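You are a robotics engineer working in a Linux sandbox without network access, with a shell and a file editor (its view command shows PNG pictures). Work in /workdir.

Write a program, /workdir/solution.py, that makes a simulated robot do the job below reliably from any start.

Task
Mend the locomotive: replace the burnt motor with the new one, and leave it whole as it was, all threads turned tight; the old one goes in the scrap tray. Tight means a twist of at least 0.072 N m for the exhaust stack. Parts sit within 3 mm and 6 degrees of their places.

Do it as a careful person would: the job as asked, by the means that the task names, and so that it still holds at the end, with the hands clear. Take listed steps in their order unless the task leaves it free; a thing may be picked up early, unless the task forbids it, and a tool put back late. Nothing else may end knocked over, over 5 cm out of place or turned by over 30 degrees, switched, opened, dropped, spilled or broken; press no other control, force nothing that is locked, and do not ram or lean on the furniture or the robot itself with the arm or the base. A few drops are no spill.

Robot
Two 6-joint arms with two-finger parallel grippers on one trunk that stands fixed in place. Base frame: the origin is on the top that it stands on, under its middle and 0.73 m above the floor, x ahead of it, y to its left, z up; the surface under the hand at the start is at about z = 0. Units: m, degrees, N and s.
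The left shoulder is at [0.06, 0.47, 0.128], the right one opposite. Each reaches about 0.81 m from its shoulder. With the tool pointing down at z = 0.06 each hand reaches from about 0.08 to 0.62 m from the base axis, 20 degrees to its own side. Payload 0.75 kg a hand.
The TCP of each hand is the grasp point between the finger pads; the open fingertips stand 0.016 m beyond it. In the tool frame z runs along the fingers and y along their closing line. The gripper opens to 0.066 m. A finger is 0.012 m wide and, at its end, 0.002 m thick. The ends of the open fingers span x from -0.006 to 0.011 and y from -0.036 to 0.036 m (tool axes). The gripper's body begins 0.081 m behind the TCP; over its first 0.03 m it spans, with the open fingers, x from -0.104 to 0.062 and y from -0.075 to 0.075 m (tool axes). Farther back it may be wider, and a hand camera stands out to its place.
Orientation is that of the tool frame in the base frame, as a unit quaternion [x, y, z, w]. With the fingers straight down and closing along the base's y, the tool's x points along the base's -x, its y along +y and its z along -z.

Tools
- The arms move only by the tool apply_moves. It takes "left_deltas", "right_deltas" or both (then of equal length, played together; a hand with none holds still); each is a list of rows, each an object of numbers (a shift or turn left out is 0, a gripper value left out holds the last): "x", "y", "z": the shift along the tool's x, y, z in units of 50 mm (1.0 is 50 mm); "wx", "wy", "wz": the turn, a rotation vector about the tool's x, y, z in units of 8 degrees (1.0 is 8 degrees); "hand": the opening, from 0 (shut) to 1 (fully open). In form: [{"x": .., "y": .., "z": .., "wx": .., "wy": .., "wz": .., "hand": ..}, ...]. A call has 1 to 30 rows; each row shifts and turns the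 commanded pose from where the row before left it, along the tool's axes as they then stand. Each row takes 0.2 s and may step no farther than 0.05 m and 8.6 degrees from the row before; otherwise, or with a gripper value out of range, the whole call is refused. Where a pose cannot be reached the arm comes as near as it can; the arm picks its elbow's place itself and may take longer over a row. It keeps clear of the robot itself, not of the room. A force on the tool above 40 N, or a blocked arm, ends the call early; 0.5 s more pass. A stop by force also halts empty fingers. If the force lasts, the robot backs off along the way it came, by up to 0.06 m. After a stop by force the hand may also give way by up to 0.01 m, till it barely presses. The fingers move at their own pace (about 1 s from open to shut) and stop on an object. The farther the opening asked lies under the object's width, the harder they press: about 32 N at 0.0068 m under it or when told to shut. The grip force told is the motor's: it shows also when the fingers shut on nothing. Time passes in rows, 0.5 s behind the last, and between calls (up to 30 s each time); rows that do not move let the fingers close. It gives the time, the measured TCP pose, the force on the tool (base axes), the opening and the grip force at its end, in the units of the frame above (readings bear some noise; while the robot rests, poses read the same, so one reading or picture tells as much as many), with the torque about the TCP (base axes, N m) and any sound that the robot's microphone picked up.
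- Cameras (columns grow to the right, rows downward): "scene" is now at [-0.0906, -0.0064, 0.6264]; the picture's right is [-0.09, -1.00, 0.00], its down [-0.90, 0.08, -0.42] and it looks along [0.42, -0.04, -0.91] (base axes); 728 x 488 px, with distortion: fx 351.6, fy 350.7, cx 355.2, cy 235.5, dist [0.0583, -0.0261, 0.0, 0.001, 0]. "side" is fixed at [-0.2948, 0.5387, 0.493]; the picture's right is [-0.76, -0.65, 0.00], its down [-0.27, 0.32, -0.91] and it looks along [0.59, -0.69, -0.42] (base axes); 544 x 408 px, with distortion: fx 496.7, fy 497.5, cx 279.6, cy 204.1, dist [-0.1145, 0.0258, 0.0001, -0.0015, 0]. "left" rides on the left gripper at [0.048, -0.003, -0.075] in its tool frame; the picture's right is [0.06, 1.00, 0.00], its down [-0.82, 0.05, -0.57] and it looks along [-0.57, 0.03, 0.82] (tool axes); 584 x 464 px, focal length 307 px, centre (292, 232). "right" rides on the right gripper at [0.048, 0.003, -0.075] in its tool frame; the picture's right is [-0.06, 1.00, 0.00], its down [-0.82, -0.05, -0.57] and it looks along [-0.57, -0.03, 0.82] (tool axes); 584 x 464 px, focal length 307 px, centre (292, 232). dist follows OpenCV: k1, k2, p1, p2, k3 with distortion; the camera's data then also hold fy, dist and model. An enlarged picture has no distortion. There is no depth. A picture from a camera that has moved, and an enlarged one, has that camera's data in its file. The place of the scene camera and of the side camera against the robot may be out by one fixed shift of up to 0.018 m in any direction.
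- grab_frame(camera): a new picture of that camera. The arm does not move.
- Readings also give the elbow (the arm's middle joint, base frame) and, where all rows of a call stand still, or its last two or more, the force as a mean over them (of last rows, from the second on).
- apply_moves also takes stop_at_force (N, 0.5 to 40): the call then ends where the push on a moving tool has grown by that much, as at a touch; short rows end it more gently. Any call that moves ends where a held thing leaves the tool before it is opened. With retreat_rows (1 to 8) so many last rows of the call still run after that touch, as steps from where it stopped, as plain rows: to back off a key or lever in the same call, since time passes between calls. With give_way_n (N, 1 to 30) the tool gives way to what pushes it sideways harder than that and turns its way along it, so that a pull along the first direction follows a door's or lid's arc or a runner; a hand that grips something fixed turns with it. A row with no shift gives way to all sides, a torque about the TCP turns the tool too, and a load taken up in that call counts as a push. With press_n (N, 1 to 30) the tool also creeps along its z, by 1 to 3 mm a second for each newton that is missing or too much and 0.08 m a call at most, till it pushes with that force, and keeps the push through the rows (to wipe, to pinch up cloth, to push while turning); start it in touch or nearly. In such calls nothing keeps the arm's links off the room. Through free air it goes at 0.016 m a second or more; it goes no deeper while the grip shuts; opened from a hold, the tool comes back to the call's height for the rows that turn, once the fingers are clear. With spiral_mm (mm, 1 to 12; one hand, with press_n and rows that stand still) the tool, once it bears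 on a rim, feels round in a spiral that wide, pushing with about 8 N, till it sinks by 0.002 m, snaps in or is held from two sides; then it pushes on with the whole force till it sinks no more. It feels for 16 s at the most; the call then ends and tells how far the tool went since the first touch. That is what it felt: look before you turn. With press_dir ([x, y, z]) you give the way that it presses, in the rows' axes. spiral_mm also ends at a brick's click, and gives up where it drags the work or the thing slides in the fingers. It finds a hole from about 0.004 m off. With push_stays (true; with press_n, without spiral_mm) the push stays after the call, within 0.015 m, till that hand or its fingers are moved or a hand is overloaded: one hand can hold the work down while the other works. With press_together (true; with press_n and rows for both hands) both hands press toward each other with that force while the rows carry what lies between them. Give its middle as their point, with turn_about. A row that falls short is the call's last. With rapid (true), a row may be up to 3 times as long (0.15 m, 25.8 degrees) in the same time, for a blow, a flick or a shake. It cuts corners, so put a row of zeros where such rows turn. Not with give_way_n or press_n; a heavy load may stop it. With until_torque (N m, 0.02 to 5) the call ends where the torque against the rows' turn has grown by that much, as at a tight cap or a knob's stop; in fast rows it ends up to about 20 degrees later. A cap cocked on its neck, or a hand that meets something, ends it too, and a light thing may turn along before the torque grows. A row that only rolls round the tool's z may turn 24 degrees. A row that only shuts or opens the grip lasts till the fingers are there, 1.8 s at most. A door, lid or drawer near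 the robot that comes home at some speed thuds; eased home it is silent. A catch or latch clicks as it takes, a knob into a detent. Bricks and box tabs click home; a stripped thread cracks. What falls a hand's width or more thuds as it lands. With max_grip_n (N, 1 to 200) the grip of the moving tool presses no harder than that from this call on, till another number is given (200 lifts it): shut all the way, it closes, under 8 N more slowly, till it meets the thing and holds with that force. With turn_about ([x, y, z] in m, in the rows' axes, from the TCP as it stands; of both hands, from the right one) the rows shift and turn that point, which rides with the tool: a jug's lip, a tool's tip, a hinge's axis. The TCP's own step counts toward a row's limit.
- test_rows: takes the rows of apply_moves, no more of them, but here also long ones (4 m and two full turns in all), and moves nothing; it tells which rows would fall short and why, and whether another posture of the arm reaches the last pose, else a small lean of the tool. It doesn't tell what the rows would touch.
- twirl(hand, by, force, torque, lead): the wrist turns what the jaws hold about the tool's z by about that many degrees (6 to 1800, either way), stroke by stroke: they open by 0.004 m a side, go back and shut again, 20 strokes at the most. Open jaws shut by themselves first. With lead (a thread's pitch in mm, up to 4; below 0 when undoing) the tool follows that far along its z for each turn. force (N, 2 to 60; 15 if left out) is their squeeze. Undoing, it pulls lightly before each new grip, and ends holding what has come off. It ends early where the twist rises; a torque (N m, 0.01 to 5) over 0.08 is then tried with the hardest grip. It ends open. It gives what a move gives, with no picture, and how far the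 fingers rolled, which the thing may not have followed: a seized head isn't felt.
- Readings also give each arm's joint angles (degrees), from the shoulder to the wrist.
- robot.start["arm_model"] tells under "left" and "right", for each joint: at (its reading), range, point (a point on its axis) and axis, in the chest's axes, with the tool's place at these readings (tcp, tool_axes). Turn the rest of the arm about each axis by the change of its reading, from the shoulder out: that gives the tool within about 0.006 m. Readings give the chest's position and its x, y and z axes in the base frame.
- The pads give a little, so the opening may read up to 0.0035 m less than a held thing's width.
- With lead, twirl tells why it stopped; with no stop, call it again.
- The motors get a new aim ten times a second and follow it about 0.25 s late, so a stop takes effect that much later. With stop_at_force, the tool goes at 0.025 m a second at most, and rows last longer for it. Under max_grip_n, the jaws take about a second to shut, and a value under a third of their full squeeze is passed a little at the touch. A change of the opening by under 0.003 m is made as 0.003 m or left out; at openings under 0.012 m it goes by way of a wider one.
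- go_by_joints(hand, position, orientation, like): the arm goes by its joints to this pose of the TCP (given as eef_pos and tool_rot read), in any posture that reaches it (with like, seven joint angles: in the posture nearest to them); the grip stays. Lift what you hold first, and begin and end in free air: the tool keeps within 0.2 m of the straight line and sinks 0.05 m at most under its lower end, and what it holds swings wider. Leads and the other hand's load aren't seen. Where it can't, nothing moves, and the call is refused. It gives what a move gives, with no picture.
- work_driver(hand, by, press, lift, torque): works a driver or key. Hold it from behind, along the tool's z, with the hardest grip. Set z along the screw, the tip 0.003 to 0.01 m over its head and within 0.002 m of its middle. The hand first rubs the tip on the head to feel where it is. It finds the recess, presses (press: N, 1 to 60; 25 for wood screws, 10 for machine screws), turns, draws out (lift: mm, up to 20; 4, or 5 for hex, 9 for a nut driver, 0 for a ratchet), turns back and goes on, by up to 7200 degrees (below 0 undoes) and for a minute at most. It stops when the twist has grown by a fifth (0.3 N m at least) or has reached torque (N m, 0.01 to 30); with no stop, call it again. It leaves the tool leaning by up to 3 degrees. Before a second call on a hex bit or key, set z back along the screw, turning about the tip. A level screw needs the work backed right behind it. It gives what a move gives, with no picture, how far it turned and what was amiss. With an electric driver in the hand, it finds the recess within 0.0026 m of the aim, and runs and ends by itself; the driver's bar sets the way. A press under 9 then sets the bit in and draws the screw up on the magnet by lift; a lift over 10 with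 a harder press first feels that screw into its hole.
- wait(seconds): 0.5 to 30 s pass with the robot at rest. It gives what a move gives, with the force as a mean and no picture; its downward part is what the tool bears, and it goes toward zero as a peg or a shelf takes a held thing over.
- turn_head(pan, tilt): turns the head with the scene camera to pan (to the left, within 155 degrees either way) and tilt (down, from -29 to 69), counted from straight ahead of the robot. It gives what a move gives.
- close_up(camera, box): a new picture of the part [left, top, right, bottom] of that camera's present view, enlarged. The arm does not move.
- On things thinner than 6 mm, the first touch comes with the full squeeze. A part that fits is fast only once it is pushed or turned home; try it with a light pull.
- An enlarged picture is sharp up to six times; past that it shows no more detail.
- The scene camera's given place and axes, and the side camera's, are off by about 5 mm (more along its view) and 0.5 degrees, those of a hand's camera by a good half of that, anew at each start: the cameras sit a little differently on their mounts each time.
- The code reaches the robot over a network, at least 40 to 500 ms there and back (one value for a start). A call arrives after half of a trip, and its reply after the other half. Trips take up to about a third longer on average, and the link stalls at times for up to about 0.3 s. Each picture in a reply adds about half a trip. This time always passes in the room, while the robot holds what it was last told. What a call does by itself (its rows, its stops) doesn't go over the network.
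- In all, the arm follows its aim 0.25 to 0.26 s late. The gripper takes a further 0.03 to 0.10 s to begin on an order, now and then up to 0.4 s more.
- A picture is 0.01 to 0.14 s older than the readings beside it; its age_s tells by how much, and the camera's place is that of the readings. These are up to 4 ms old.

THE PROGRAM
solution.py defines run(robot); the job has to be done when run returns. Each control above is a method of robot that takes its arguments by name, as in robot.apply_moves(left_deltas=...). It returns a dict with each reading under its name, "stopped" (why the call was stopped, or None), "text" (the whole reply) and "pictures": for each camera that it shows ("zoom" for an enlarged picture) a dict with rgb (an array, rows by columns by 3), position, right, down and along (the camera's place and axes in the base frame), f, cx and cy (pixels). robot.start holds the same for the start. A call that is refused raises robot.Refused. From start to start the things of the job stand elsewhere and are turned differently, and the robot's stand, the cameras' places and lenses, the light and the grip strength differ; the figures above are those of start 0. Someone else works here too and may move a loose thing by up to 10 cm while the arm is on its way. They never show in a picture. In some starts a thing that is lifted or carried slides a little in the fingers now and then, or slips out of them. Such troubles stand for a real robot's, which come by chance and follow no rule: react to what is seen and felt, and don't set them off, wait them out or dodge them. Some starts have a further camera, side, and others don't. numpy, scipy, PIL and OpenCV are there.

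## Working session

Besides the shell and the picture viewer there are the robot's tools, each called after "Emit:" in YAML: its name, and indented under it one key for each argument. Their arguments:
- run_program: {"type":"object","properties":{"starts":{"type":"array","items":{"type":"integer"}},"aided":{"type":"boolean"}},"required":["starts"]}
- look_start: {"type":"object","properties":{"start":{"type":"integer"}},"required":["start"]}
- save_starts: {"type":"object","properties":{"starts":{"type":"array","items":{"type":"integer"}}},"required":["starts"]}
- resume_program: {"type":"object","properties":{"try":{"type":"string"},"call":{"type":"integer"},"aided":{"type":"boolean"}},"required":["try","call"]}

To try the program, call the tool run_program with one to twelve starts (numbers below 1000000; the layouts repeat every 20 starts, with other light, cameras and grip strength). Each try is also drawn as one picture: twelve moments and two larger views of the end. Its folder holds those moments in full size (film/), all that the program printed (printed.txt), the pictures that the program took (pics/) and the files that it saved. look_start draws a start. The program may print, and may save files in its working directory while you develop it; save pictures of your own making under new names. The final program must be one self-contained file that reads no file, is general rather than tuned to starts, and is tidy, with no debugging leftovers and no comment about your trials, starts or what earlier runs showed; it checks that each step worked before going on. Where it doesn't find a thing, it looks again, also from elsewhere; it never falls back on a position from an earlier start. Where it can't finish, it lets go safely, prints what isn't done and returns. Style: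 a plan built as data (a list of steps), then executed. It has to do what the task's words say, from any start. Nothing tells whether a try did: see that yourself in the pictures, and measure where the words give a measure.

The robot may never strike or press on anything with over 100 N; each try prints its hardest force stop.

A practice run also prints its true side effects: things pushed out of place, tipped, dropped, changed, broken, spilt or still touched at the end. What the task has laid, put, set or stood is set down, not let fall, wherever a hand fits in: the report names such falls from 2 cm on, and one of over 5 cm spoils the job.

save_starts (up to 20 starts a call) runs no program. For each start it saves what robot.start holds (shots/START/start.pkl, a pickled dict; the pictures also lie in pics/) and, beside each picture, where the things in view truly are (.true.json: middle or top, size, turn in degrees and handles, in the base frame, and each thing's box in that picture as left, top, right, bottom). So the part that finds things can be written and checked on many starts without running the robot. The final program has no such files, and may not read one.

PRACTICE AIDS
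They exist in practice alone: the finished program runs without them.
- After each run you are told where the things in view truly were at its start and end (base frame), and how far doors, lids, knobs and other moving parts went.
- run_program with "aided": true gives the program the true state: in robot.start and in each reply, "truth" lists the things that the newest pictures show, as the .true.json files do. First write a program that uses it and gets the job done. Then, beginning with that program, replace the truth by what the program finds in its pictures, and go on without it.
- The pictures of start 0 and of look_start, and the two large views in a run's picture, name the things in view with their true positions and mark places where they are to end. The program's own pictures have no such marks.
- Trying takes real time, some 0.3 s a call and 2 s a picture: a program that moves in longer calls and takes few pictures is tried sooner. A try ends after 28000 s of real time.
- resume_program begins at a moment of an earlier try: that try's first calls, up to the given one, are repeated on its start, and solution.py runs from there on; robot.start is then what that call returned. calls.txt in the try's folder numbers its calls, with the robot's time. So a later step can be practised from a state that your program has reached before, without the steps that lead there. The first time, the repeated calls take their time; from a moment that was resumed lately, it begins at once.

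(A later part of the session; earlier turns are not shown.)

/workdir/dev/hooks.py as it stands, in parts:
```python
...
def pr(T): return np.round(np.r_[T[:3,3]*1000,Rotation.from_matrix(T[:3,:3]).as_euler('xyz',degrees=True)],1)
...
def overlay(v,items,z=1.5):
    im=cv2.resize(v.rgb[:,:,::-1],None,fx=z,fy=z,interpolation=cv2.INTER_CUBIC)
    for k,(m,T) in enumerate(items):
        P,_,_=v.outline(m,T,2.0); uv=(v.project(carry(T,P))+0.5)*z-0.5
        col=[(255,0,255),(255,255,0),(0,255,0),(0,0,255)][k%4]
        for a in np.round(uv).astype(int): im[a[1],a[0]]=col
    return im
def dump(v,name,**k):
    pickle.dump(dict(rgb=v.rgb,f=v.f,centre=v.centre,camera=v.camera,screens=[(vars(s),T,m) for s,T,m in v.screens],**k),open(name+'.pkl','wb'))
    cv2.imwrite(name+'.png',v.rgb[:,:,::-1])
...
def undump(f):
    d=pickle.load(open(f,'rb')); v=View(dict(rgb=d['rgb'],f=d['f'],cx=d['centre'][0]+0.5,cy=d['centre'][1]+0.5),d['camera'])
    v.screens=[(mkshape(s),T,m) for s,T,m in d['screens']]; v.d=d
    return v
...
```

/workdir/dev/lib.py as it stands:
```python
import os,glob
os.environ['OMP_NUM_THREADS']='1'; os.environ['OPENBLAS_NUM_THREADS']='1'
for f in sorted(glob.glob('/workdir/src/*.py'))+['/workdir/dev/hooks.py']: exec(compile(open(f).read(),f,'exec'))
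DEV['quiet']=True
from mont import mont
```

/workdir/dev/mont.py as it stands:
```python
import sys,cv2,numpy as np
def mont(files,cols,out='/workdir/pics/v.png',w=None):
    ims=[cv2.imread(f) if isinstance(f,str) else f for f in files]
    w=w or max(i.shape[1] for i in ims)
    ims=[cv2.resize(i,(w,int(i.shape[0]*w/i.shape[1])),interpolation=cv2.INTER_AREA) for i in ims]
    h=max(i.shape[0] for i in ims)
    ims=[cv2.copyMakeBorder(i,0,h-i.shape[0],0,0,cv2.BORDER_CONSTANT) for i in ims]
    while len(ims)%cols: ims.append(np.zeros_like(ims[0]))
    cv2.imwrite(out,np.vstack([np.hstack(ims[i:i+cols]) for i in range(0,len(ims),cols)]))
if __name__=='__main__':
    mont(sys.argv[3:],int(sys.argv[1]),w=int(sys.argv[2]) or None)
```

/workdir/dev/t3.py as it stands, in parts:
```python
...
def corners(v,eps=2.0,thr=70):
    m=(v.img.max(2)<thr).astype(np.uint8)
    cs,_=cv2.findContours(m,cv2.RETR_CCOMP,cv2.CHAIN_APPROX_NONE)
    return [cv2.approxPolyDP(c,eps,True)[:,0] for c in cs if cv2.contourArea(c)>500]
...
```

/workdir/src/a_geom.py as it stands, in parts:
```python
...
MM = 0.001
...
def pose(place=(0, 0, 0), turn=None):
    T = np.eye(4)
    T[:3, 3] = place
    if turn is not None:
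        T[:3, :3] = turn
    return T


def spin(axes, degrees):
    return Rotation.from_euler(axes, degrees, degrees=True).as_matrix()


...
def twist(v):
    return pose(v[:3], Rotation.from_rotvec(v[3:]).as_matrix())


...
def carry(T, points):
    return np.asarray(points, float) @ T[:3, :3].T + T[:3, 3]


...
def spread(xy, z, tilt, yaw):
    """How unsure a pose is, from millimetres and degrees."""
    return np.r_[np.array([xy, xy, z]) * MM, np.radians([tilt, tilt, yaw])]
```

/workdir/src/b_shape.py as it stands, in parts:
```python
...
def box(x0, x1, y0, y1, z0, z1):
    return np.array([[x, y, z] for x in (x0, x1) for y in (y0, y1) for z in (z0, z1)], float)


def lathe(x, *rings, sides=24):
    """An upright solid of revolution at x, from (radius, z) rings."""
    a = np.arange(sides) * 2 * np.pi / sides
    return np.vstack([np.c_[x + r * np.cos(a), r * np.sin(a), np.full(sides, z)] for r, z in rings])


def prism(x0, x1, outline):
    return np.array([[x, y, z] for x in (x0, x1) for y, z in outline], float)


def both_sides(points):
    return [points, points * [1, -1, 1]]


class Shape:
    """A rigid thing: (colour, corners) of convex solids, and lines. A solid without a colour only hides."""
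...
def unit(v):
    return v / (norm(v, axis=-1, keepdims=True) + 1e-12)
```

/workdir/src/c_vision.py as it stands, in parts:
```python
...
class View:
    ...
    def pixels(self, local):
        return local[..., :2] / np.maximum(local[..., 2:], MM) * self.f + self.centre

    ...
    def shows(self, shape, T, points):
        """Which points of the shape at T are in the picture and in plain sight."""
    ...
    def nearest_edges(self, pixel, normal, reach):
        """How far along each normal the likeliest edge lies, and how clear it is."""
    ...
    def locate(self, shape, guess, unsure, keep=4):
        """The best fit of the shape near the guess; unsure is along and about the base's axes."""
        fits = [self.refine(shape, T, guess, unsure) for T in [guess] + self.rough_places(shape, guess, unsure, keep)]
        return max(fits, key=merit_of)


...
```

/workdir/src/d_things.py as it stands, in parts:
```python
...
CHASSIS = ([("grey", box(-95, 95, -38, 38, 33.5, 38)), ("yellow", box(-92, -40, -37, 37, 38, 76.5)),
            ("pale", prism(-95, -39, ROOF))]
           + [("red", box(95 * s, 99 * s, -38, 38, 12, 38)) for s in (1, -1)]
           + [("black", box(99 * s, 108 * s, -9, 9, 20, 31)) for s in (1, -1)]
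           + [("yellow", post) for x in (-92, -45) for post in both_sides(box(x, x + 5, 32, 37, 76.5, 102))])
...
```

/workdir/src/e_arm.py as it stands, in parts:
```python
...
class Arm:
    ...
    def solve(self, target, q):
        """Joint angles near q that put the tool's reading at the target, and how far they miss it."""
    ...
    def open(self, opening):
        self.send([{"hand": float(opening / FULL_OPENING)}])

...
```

```bash
cd /workdir/dev; grep -n "def bundle" -A48 vis0.py; grep -n "^def \|^class " vis0.py; python3 - <<'E'
import cv2,numpy as np
ims=[]
for f in ['D0','D2','D5','D8']:
    im=cv2.imread(f'../runs/014_start12/{f}.png').astype(np.float32)/255
    ims.append(cv2.resize((im**0.5*255).astype(np.uint8),None,fx=1.6,fy=1.6,interpolation=cv2.INTER_CUBIC))
cv2.imwrite('../pics/v.png',np.vstack([np.hstack(ims[:2]),np.hstack(ims[2:])]))
E
```

```text
127:def bundle(geom,par,free,views,radii,verbose=True,sig=3.0):
128-    """views: dicts v,T,occ, key(optional, shares the pose), args ; geom(par,*args)->(solids,lines,mute)"""
129-    par=dict(par); keys=[]; par0=dict(par)
130-    for i,o in enumerate(views):
131-        o.setdefault('key',i); o.setdefault('args',())
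132-        if o['key'] not in keys: keys.append(o['key'])
133-    nf=len(free); N=nf+6*len(keys)
134-    flat=lambda g: np.vstack(list(g[0])+list(g[1]))/1000
135-    for R in radii:
136-        H=np.zeros((N,N)); b=np.zeros(N); cache={}; st=[]
137-        for o in views:
138-            a=o['args']
139-            if a not in cache:
140-                m=Model(*geom(par,*a)); cache[a]=(m,[(flat(geom({**par,k:par[k]+0.01},*a))-m.V)/0.01 for k in free])
141-            m,dV=cache[a]; v,T=o['v'],o['T']; o['m']=m
142-            e,t=visible(v,m,T,o.get('occ',()),3); P,D=m.at(e,t); C=apply(T,P)
143-            uv,n=v.normals(C,D@T[:3,:3].T); d,w=v.search(uv,n,R); r=-d
144-            g=np.c_[n*v.f/C[:,2:],-(n*C[:,:2]).sum(1)*v.f/C[:,2]**2]@T[:3,:3]
145-            J=np.zeros((len(e),N)); k=nf+6*keys.index(o['key']); J[:,k:k+6]=np.c_[g,np.cross(P,g)]
146-            for j in range(nf): J[:,j]=((dV[j][m.E[e,0]]*(1-t[:,None])+dV[j][m.E[e,1]]*t[:,None])*g).sum(1)
147-            st.append((J,r,w)); good=(w>0.3)&(abs(r)<1); o['q']=(round(good.mean(),2),round(float(np.sqrt(np.mean(r[good]**2))),2))
148-        J,r,w=[np.concatenate(x) for x in zip(*st)]; x=np.zeros(N)
149-        pri=np.r_[np.full(nf,1/sig**2),np.concatenate([np.repeat(1/np.array(next(o for o in views if o['key']==k).get('prior',(0.01,0.1)))**2,3) for k in keys])]
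150-        for it in range(6):
151-            rr=r+J@x; sg=max(0.6,R*0.4*0.85**it); W=w/(1+(rr/sg)**2)**2/(sg*sg*4)
152-            H=J.T@(J*W[:,None])+np.diag(pri); x=-np.linalg.solve(H,J.T@(W*r))
153-        for j,k in enumerate(free): par[k]+=x[j]
154-        for o in views:
155-            k=nf+6*keys.index(o['key']); o['T']=o['T']@twist(x[k:k+6])
156-    sd=np.sqrt(np.diag(inv(H)))
157-    if verbose:
158-        print(', '.join(f'{k}={par[k]:.2f}({sd[j]:.2f})' for j,k in enumerate(free))); print([tuple(map(float,o['q'])) for o in views])
159-    return par
5:def pose(p=(0,0,0), R=None):
9:def rz(deg): return Rot.from_euler('z',deg,degrees=True).as_matrix()
10:def down(yaw): return rz(yaw)@np.diag([-1.,1,-1])
12:def apply(T,P): return np.asarray(P)@T[:3,:3].T+T[:3,3]
13:def twist(v): return pose(v[:3],Rot.from_rotvec(v[3:]).as_matrix())
14:def untwist(T): return np.r_[T[:3,3],Rot.from_matrix(T[:3,:3]).as_rotvec()]
15:def pr(T): return np.round(np.r_[T[:3,3]*1000,Rot.from_matrix(T[:3,:3]).as_euler('xyz',degrees=True)],2)
16:def boxp(x0,x1,y0,y1,z0,z1): return np.array([[x,y,z] for x in(x0,x1) for y in (y0,y1) for z in (z0,z1)],float)
17:def cylp(cx,cy,r,z0,z1,n=24,r1=None):
20:class Model:
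62:class View:
92:def visible(v,m,T,occ=(),gap=4):
98:def fit(v,m,T,occ=(),radii=(16,10,6,4,3,2,2),prior=(0.02,0.2)):
113:def draw(v,items,z=2,occ=(),im=None,gap=3):
121:def load(f): return View(pickle.load(open(f,'rb')))
122:def toolT(st,h): return pose(st[h+'_eef_pos'],Rot.from_quat(st[h+'_tool_rot']).as_matrix())
124:def campose(h):
127:def bundle(geom,par,free,views,radii,verbose=True,sig=3.0):
```

View /workdir/pics/v.png

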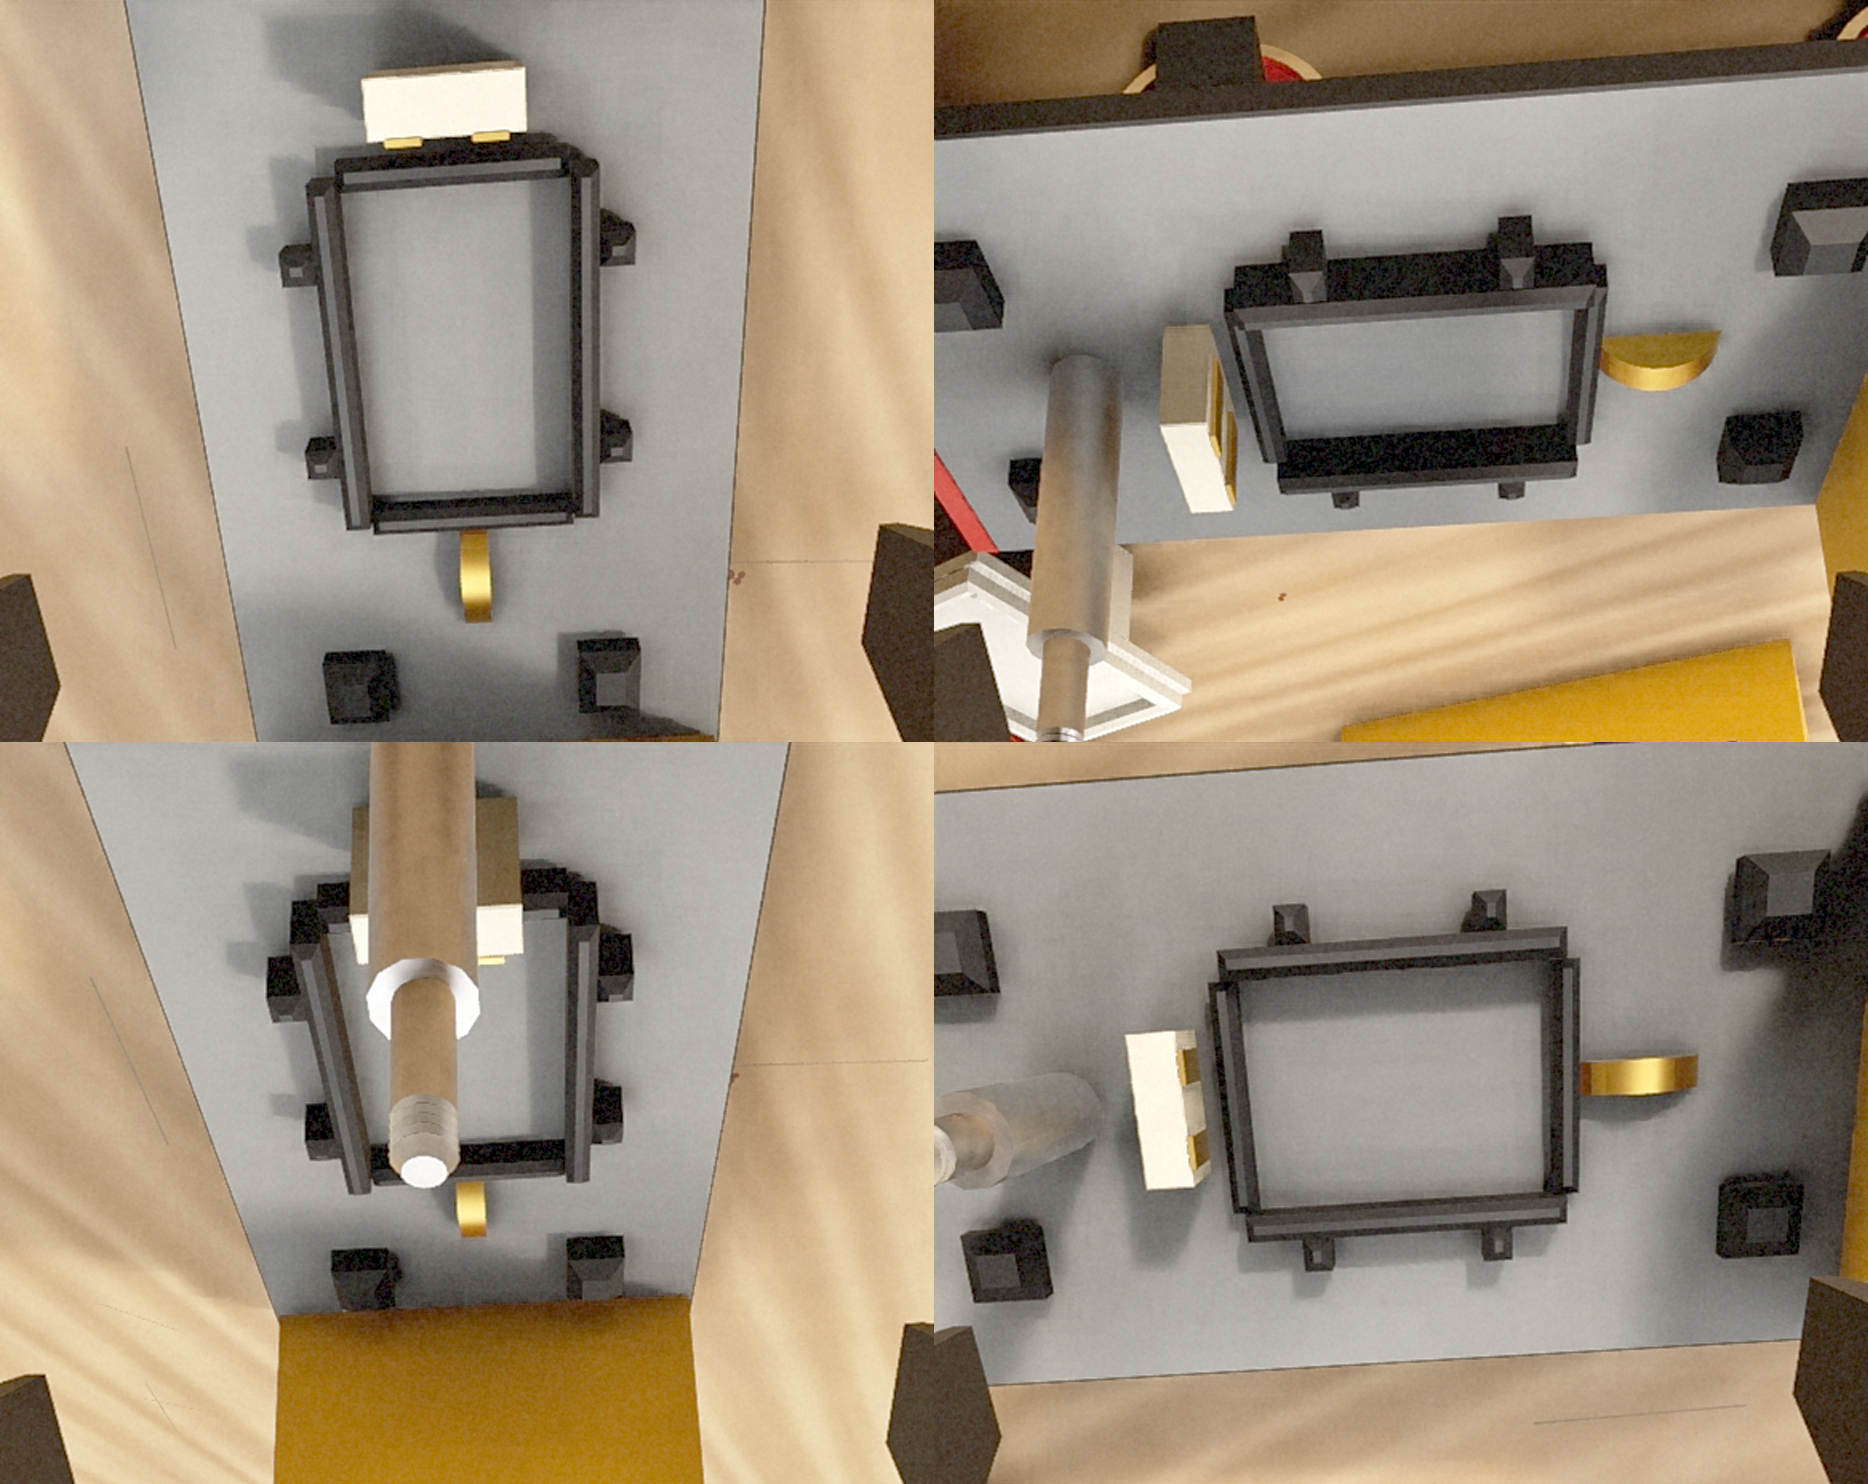

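```bash
cd /workdir/dev; cat > bun.py <<'E'
from lib import *
def epts(m,eye,step):
    front=np.r_[m.planes[:,:3]@eye+m.planes[:,3]>0,True]
    a,b=front[m.edges[:,2]],front[m.edges[:,3]]
    edges=m.edges[(a!=b)|(a&b&m.sharp)]
    A,B=m.corners[edges[:,0]],m.corners[edges[:,1]]
    length=norm(unit(A-eye)-unit(B-eye),axis=1)/step+1e-9
    ends=np.cumsum(length); u=np.arange(0.5,length.sum()); k=np.searchsorted(ends,u)
    t=1-(ends[k]-u)/length[k]
    return edges[k,:2],t,A[k]+(B-A)[k]*t[:,None],unit(B-A)[k]
def bundle(geom,par,free,views,radii,sig=3.0):
    par=dict(par); nf=len(free); N=nf+6*len(views)
    flat=lambda g: np.vstack([p for _,p in g[0]]+list(g[1]))*MM
    for R in radii:
        cache={}; st=[]
        for i,o in enumerate(views):
            a=o.get('args',())
            if a not in cache:
                m=Shape(*geom(par,*a)); cache[a]=(m,[(flat(geom({**par,k:par[k]+0.01},*a))-m.corners)/0.01 for k in free])
            m,dV=cache[a]; v,T=o['v'],o['T']; o['m']=m
            e,t,P,D=epts(m,carry(inv(T),v.camera[:3,3]),3/v.f); ok=v.shows(m,T,P); e,t,P,D=e[ok],t[ok],P[ok],D[ok]
            L=inv(v.camera)@T; C=carry(L,P); uv=v.pixels(C); n=unit(v.pixels(carry(L,P+0.1*MM*D))-uv)[:,::-1]*[-1,1]
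            d,w=v.nearest_edges(uv,n,R); r=-d
            g=np.c_[n*v.f/C[:,2:],-(n*C[:,:2]).sum(1)*v.f/C[:,2]**2]@L[:3,:3]
            J=np.zeros((len(e),N)); k=nf+6*i; J[:,k:k+6]=np.c_[g,np.cross(P,g)]
            for j in range(nf): J[:,j]=((dV[j][e[:,0]]*(1-t[:,None])+dV[j][e[:,1]]*t[:,None])*g).sum(1)
            st.append((J,r,w)); good=(w>0.3)&(abs(r)<1); o['q']=(round(good.mean(),2),round(float(np.sqrt(np.mean(r[good]**2))),2))
        J,r,w=[np.concatenate(x) for x in zip(*st)]; x=np.zeros(N)
        pri=np.r_[np.full(nf,1/sig**2),np.concatenate([np.repeat(1/np.array(o.get('prior',(0.01,0.1)))**2,3) for o in views])]
        for it in range(6):
            rr=r+J@x; sg=max(0.6,R*0.4*0.85**it); W=w/(1+(rr/sg)**2)**2/(sg*sg*4)
            H=J.T@(J*W[:,None])+np.diag(pri); x=-np.linalg.solve(H,J.T@(W*r))
        for j,k in enumerate(free): par[k]+=x[j]
        for i,o in enumerate(views): o['T']=o['T']@twist(x[nf+6*i:nf+6*i+6])
    sd=np.sqrt(np.diag(inv(H)))
    print(', '.join(f'{k}={par[k]:.2f}({sd[j]:.2f})' for j,k in enumerate(free))); print([tuple(map(float,o['q'])) for o in views])
    return par
def ov(v,items,z=1.6,gamma=0.6):
    rgb=v.rgb; v.rgb=((rgb/255.)**gamma*255).astype(np.uint8); im=overlay(v,items,z); v.rgb=rgb; return im
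def grid(ims,cols,f='/workdir/pics/v.png'):
    h,w=ims[0].shape[:2]; ims=[cv2.resize(i,(w,h)) for i in ims]
    while len(ims)%cols: ims.append(np.zeros_like(ims[0]))
    cv2.imwrite(f,np.vstack([np.hstack(ims[i:i+cols]) for i in range(0,len(ims),cols)]))
def tap(x0,x1,y0,y1,z0,z1,c,h):
    x0,x1=sorted((x0,x1)); y0,y1=sorted((y0,y1))
    return np.vstack([box(x0,x1,y0,y1,z0,z1-h),box(x0+c,x1-c,y0+c,y1-c,z1,z1)[::2]])
E
cat > t14.py <<'E'
from bun import *
P=dict(cx=22,ci=19.5,cyi=14.5,cw=3,cwy=3.5,cl=22,cyl=15.5,cz=46,cze=44,cc=1,ch=2,lx0=11,lx1=15,ly0=18.5,ly1=22.5,lz=48,lc=1.3,lh=3,
       tx0=47.5,tx1=53.5,ty=9,tz=56,pr=5.5,pz=78,pr2=3,pz2=92,bx0=-32,bx1=-22,fx0=74,fx1=84,by0=14,by1=24,bz=46,bc=2.5,bh=4,px=68)
def geom(p):
    S=list(CHASSIS); c=p['cx']
    for s in (1,-1):
        S.append(('black',tap(c-p['cl'],c+p['cl'],s*p['cyi'],s*(p['cyi']+p['cwy']),38,p['cz'],p['cc'],p['ch'])))
        S.append(('black',tap(c+s*p['ci'],c+s*(p['ci']+p['cw']),-p['cyl'],p['cyl'],38,p['cze'],p['cc'],p['ch'])))
        for t in (1,-1): S.append(('black',tap(c+t*p['lx0'],c+t*p['lx1'],s*p['ly0'],s*p['ly1'],38,p['lz'],p['lc'],p['lh'])))
        for a,b in (('bx0','bx1'),('fx0','fx1')): S.append(('black',tap(p[a],p[b],s*p['by0'],s*p['by1'],38,p['bz'],p['bc'],p['bh'])))
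    S.append(('pale',box(p['tx0'],p['tx1'],-p['ty'],p['ty'],38,p['tz'])))
    S.append(('grey',lathe(p['px'],(p['pr'],38),(p['pr'],p['pz']))))
    S.append(('grey',lathe(p['px'],(p['pr2'],p['pz']),(p['pr2'],p['pz2']))))
    return S,[]
if __name__=='__main__':
    m=Shape(*geom(P)); vs=[]
    for i in range(9):
        v=undump(f'../runs/014_start12/D{i}.pkl'); f=v.locate(m,v.d['TL'],spread(3,3,1,1.5)); vs.append(dict(v=v,T=f.pose,prior=(0.003,0.02))); print(i,f[1:],pr(inv(v.d['TL'])@f.pose))
    grid([ov(o['v'],[(m,o['T'])]) for o in [vs[i] for i in (0,2,5,8)]],2)
    pickle.dump([o['T'] for o in vs],open('D.pkl','wb'))
E
python3 t14.py
```

```text
0 (np.float64(0.5828617623282134), np.float64(0.9330846105303083), 0.34399332591768633) [-0.5  0.6  1.6  0.3  2.  -0. ]
1 (np.float64(0.509607993850884), np.float64(0.7878013826766104), 0.3598893499308437) [-0.7 -0.9 -1.  -1.7  0.3  0.7]
2 (np.float64(0.5305574210879785), np.float64(0.8230292952579), 0.3942282234577707) [-5.3 -0.1  2.  -0.7  1.2  1. ]
3 (np.float64(0.6198125836680054), np.float64(0.8369175851345062), 0.35579899976184803) [-6.4  0.7  2.4 -0.1  0.9  0.4]
4 (np.float64(0.5261813537675607), np.float64(0.7579596312540882), 0.3817649926864944) [-1.4 -3.   1.5 -1.3  0.5  0.5]
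5 (np.float64(0.5952380952380952), np.float64(0.8043385258427372), 0.34659593280282935) [ 2.3 -0.2 -5.2 -1.2 -0.4  0.6]
6 (np.float64(0.5205585725368502), np.float64(0.7537285631353204), 0.3556843267108168) [ 1.7 -0.7 -3.   0.  -0.1 -0.4]
7 (np.float64(0.5294117647058824), np.float64(0.8486370418382727), 0.3832241153342071) [-1.7 -0.1  0.6  0.5 -0.1 -0.7]
8 (np.float64(0.4967490247074122), np.float64(0.8171471032229337), 0.40904255319148936) [-1.9 -3.7  1.7 -1.   1.1  0.6]
```

View /workdir/pics/v.png

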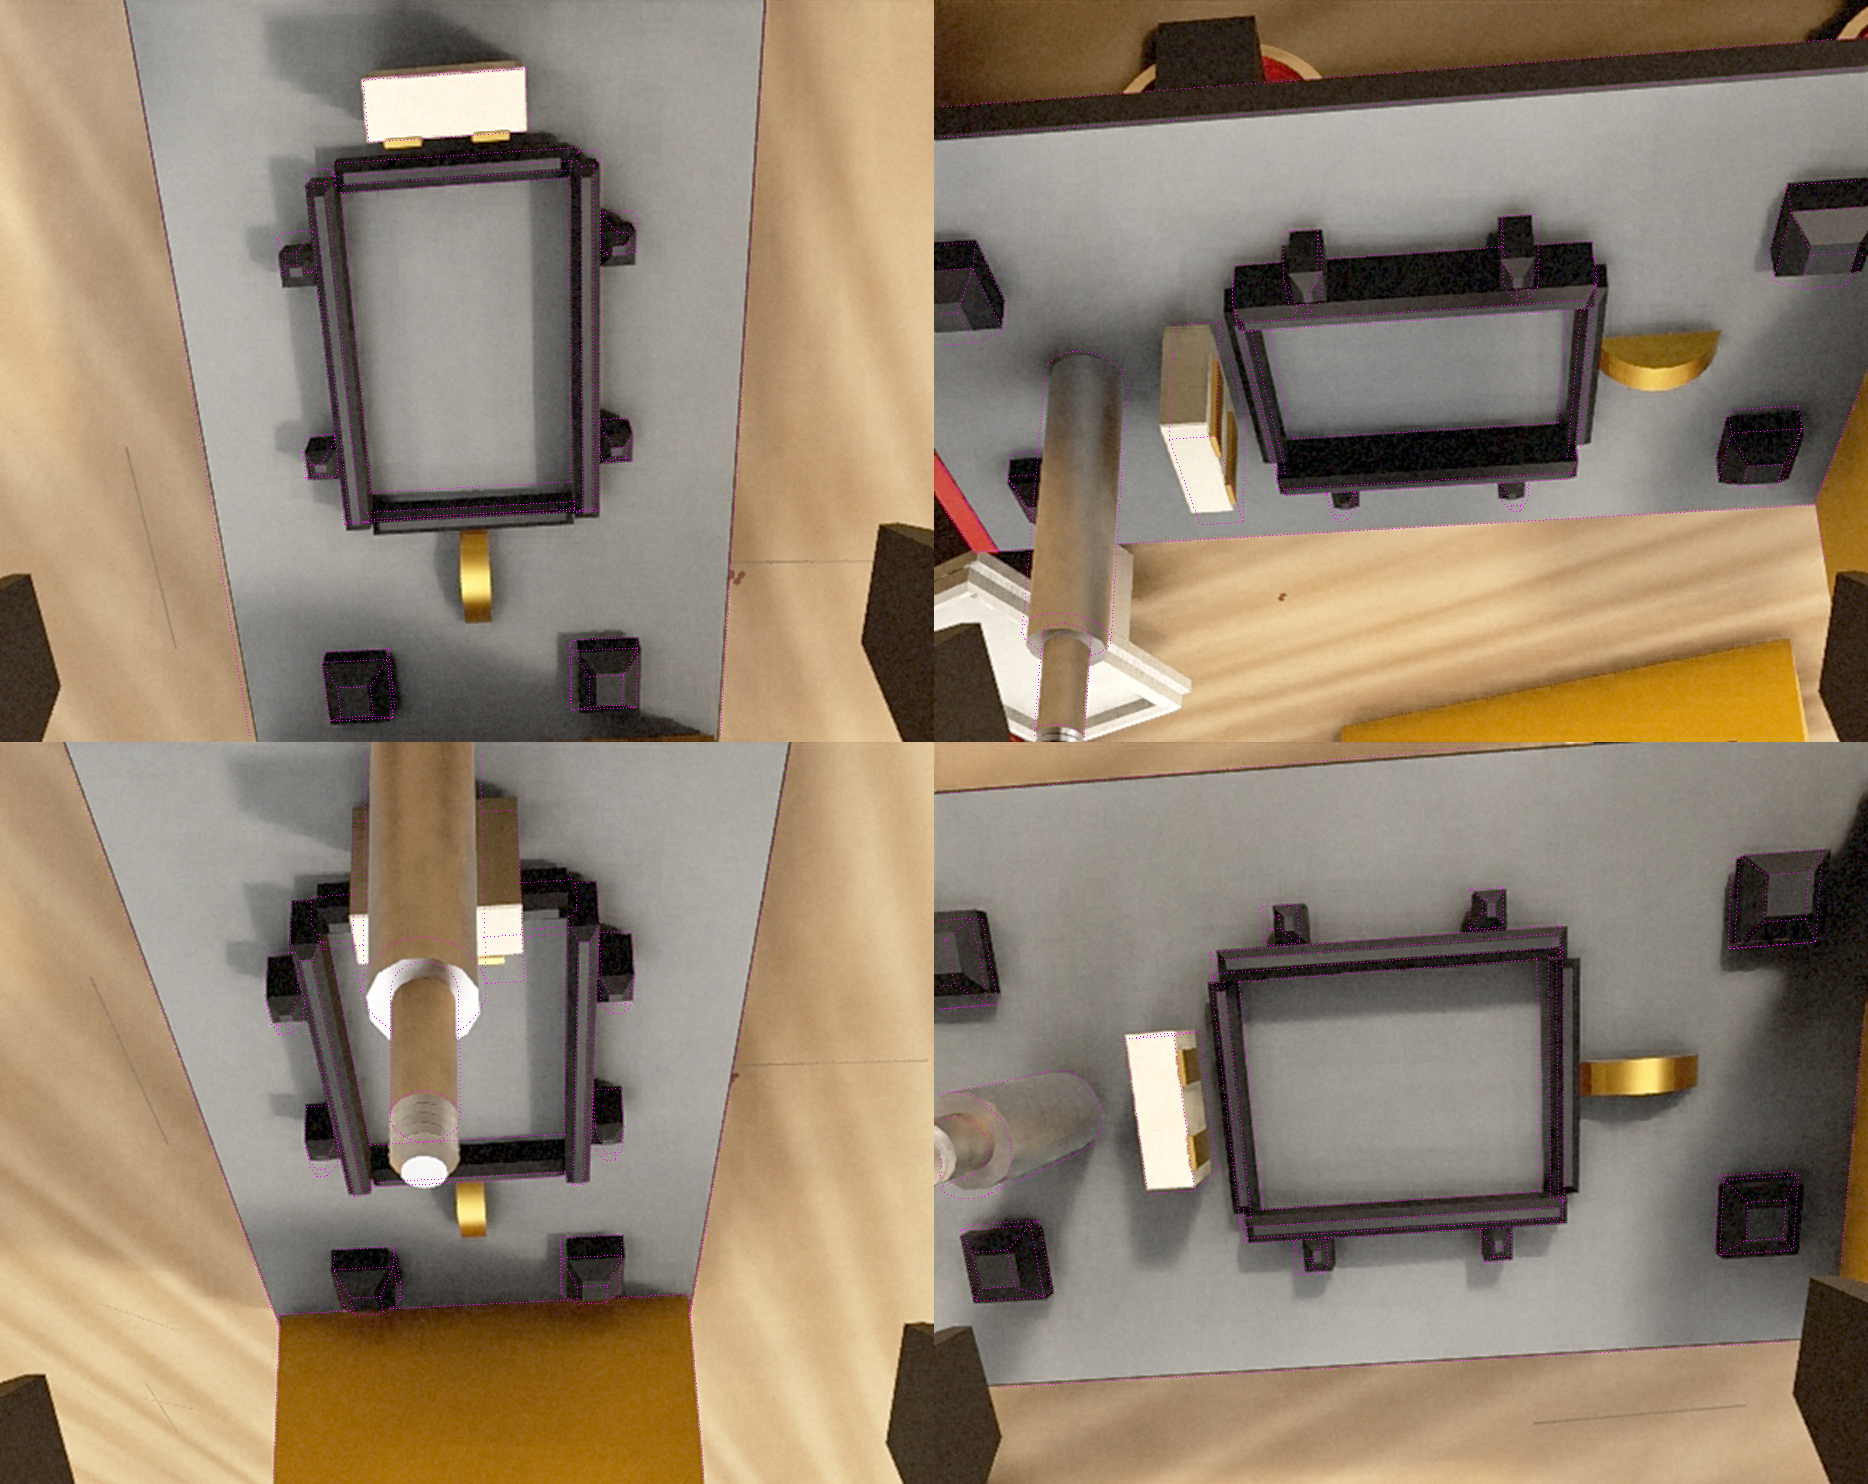

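```bash
cd /workdir/dev; cat > t15.py <<'E'
from bun import *
import t14
P=dict(t14.P); P.update(tz=54,pz=80,pz2=95,lz=46,lh=2.5,ci=19.5,cw=3.5,pr=5,bz=45,pr3=2,pz3=97,
  kx=30.5,ky=20.5,kz0=61,kz1=64,ri=26.5,riy=16.5,rw=3,rl=28.5,rly=18,rz=68,rc=0.8,rh=1.5,gx=10.5,gy0=18.7,gy1=22.5,
  ax=26,ay=16,az=80,ac=1.5,ah=2,al=5.3, m0=3,m1=41,mc=35,mr=14,mf=11,w0=-19,w1=-1,wr=4.5,tb=47,tby0=3.5,tby1=6.5,tbz=0.5,tbc=49)
def along_x(x0,x1,r,flat,z):
    a=np.arcsin(min(1,flat/r)); t=np.linspace(-a,a,7)
    return prism(x0,x1,[(s*r*np.cos(u),z+r*np.sin(u)) for s in (1,-1) for u in t])
def rod(x0,x1,r,z): return prism(x0,x1,[(r*np.cos(u),z+r*np.sin(u)) for u in np.arange(16)*np.pi/8])
def motor(p):
    return [('brown',along_x(p['m0'],p['mc'],p['mr'],p['mf'],49)),('black',along_x(p['mc'],p['m1'],p['mr'],p['mf'],49)),('brass',rod(p['w0'],p['w1'],p['wr'],49))]+[('brass',b) for b in both_sides(box(p['m1'],p['tb'],p['tby0'],p['tby1'],p['tbc']-p['tbz'],p['tbc']+p['tbz']))]
def clip(p):
    c=p['cx']; S=[('pale',box(c-p['kx'],c+p['kx'],-p['ky'],p['ky'],p['kz0'],p['kz1']))]
    for s in (1,-1):
        S.append(('pale',tap(c-p['rl'],c+p['rl'],s*p['riy'],s*(p['riy']+p['rw']),p['kz1'],p['rz'],p['rc'],p['rh'])))
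        S.append(('pale',tap(c+s*p['ri'],c+s*(p['ri']+p['rw']),-p['rly'],p['rly'],p['kz1'],p['rz'],p['rc'],p['rh'])))
        S.append(('pale',box(c-p['gx'],c+p['gx'],s*p['gy0'],s*p['gy1'],38,p['kz0'])))
    return S
def geom(p,stage):
    S,L=t14.geom(p); c=p['cx']
    S.append(('grey',lathe(p['px'],(p['pr2'],p['pz2']),(p['pr3'],p['pz3']))))
    if stage=='K': return clip(p),[]
    if stage=='M': return motor(p),[]
    if stage in 'ABC': S+=motor(p)
    if stage in 'AB': S+=clip(p)
    if stage=='A':
        S.append(('green',tap(c-p['ax'],c+p['ax'],-p['ay'],p['ay'],64,p['az'],p['ac'],p['ah'])))
        L=both_sides(np.array([[c-p['ax']+p['ac'],p['al'],p['az']+0.1],[c+p['ax']-p['ac'],p['al'],p['az']+0.1]]))
    return S,L
if __name__=='__main__':
    vs=[]
    for st,run,n in (('D','014',9),('C','014',9),('B','013',8),('A','013',8)):
      m=Shape(*geom(P,st))
      for i in range(n):
        v=undump(f'../runs/{run}_start12/{st}{i}.pkl'); f=v.locate(m,v.d['TL'],spread(3,3,1,1.5)); vs.append(dict(v=v,T=f.pose,prior=(0.003,0.02),args=(st,)))
    m=Shape(*geom(P,'K'))
    for i in (0,1,3):
        v=undump(f'../runs/014_start12/K{i}.pkl'); f=v.locate(m,pose([0.262,-0.195,0])@pose([-0.022,0,-0.038]),spread(5,3,1,3)); vs.append(dict(v=v,T=f.pose,prior=(0.003,0.02),args=('K',)))
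    m=Shape(*geom(P,'M'))
    for i in range(4):
        v=undump(f'../runs/014_start12/M{i}.pkl'); f=v.locate(m,pose([0.286,-0.312,0],spin('z',-112))@pose([-0.022,0,-0.034]),spread(5,3,1,3)); vs.append(dict(v=v,T=f.pose,prior=(0.003,0.02),args=('M',)))
    p=bundle(geom,P,[k for k in P if k not in ('px',)],vs,[7,6,5,4,4,3,3,2,2,2],sig=1.0)
    pickle.dump((p,[o['T'] for o in vs]),open('inner.pkl','wb'))
    grid([ov(o['v'],[(o['m'],o['T'])],1.1) for o in [vs[i] for i in (2,11,18,20,26,28,35,36,39)]],3)
    for o in vs[:34]: print(pr(inv(o['v'].d['TL'])@o['T']),end='')
E
time python3 t15.py
```

```text
cx=22.04(0.01), ci=19.46(0.01), cyi=14.50(0.01), cw=3.34(0.02), cwy=3.48(0.01), cl=21.98(0.01), cyl=15.65(0.04), cz=46.08(0.01), cze=44.42(0.03), cc=1.17(0.01), ch=1.25(0.01), lx0=10.50(0.01), lx1=14.49(0.01), ly0=18.01(0.02), ly1=22.47(0.01), lz=46.06(0.03), lc=1.46(0.02), lh=1.52(0.03), tx0=47.73(0.02), tx1=55.05(0.01), ty=9.04(0.01), tz=53.88(0.02), pr=4.98(0.01), pz=80.10(0.02), pr2=2.89(0.01), pz2=95.54(0.03), bx0=-32.43(0.02), bx1=-21.94(0.01), fx0=74.05(0.01), fx1=84.52(0.02), by0=15.00(0.01), by1=24.47(0.01), bz=45.08(0.02), bc=2.47(0.01), bh=2.53(0.02), pr3=1.93(0.01), pz3=98.07(0.03), kx=30.67(0.01), ky=20.12(0.01), kz0=60.94(0.02), kz1=63.79(0.02), ri=26.53(0.01), riy=16.53(0.01), rw=3.61(0.01), rl=28.95(0.04), rly=17.68(0.05), rz=68.20(0.02), rc=1.21(0.01), rh=1.24(0.01), gx=10.09(0.02), gy0=18.54(0.05), gy1=22.51(0.02), ax=26.01(0.02), ay=16.31(0.02), az=79.74(0.02), ac=1.97(0.02), ah=2.06(0.03), al=5.30(0.01), m0=1.92(0.02), m1=41.96(0.01), mc=35.95(0.01), mr=14.01(0.01), mf=11.01(0.02), w0=-18.10(0.02), w1=-0.64(0.04), wr=4.68(0.02), tb=47.41(0.03), tby0=3.57(0.02), tby1=6.47(0.02), tbz=1.02(0.03), tbc=48.98(0.03)
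[(0.7, 0.33), (0.81, 0.4), (0.79, 0.33), (0.77, 0.36), (0.65, 0.31), (0.83, 0.29), (0.83, 0.41), (0.75, 0.38), (0.81, 0.33), (0.81, 0.33), (0.74, 0.4), (0.77, 0.35), (0.78, 0.4), (0.77, 0.32), (0.82, 0.33), (0.73, 0.41), (0.73, 0.4), (0.79, 0.34), (0.71, 0.3), (0.67, 0.34), (0.78, 0.36), (0.7, 0.34), (0.74, 0.32), (0.71, 0.3), (0.72, 0.33), (0.66, 0.36), (0.79, 0.31), (0.7, 0.34), (0.8, 0.35), (0.73, 0.32), (0.76, 0.33), (0.75, 0.32), (0.72, 0.34), (0.7, 0.39), (0.46, 0.54), (0.72, 0.33), (0.68, 0.27), (0.83, 0.32), (0.85, 0.35), (0.73, 0.24), (0.8, 0.26)]
[ 1.   0.3  0.6 -0.1  0.   0.3][-1.  -0.1 -1.7 -0.9  0.6  0.7][-5.4  0.4  1.8 -0.5  1.2  0.9][-6.8  0.2  3.1  0.2  1.   0.6][-3.  -2.3  0.6 -0.5  0.2  0.3][ 2.3 -0.3 -5.2 -1.3 -0.3  0.6][ 1.2 -1.4 -3.5 -0.7 -0.8  0.2][-2.  -1.1 -0.2  0.1 -0.8  0.2][-1.8 -3.2  0.5 -0.4 -0.2  0.2][ 0.3  0.2  0.4  0.  -0.2  0.3][-0.6  0.2 -1.9 -1.   0.5  0.6][-5.1  0.1  1.6 -0.7  1.3  1. ][-6.8 -0.3  2.6  0.1  0.9  0.6][-1.7 -2.3  0.3 -0.4  0.   0.3][ 1.8 -0.4 -5.4 -1.3 -0.2  0.7][ 1.4 -1.2 -3.5 -0.7 -0.9  0.3][-2.2 -0.7 -0.3  0.3 -0.8  0.3][-1.9 -3.2  0.5 -0.4 -0.2  0.3][ 0.1  0.1  0.1 -0.2 -0.2  0.3][-0.7  0.5 -2.3 -0.9  0.5  0.6][-5.3  0.5  1.5 -0.5  1.2  0.9][-7.4 -0.4  3.1  0.1  1.1  0.6][-1.7 -2.  -0.1 -0.4  0.   0.2][ 2.  -0.4 -6.3 -1.3 -0.3  0.7][ 1.2 -1.9 -4.2 -0.8 -0.8  0.2][-1.6 -1.2 -0.6 -0.1 -0.9  0.3][ 0.1 -0.2  0.1 -0.3 -0.1  0.3][-0.8  0.2 -2.5 -1.   0.5  0.7][-5.4  0.5  1.4 -0.5  1.3  0.9][-7.   0.1  2.8  0.1  0.9  0.6][-1.8 -2.3  0.  -0.6  0.1  0.2][ 2.2 -0.5 -6.5 -1.3 -0.4  0.7][ 1.5 -1.8 -4.5 -0.7 -0.9  0.2][-1.8 -0.9 -0.9  0.1 -0.8  0.3]
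real	1m9.416s
user	1m2.968s
sys	0m6.064s
```

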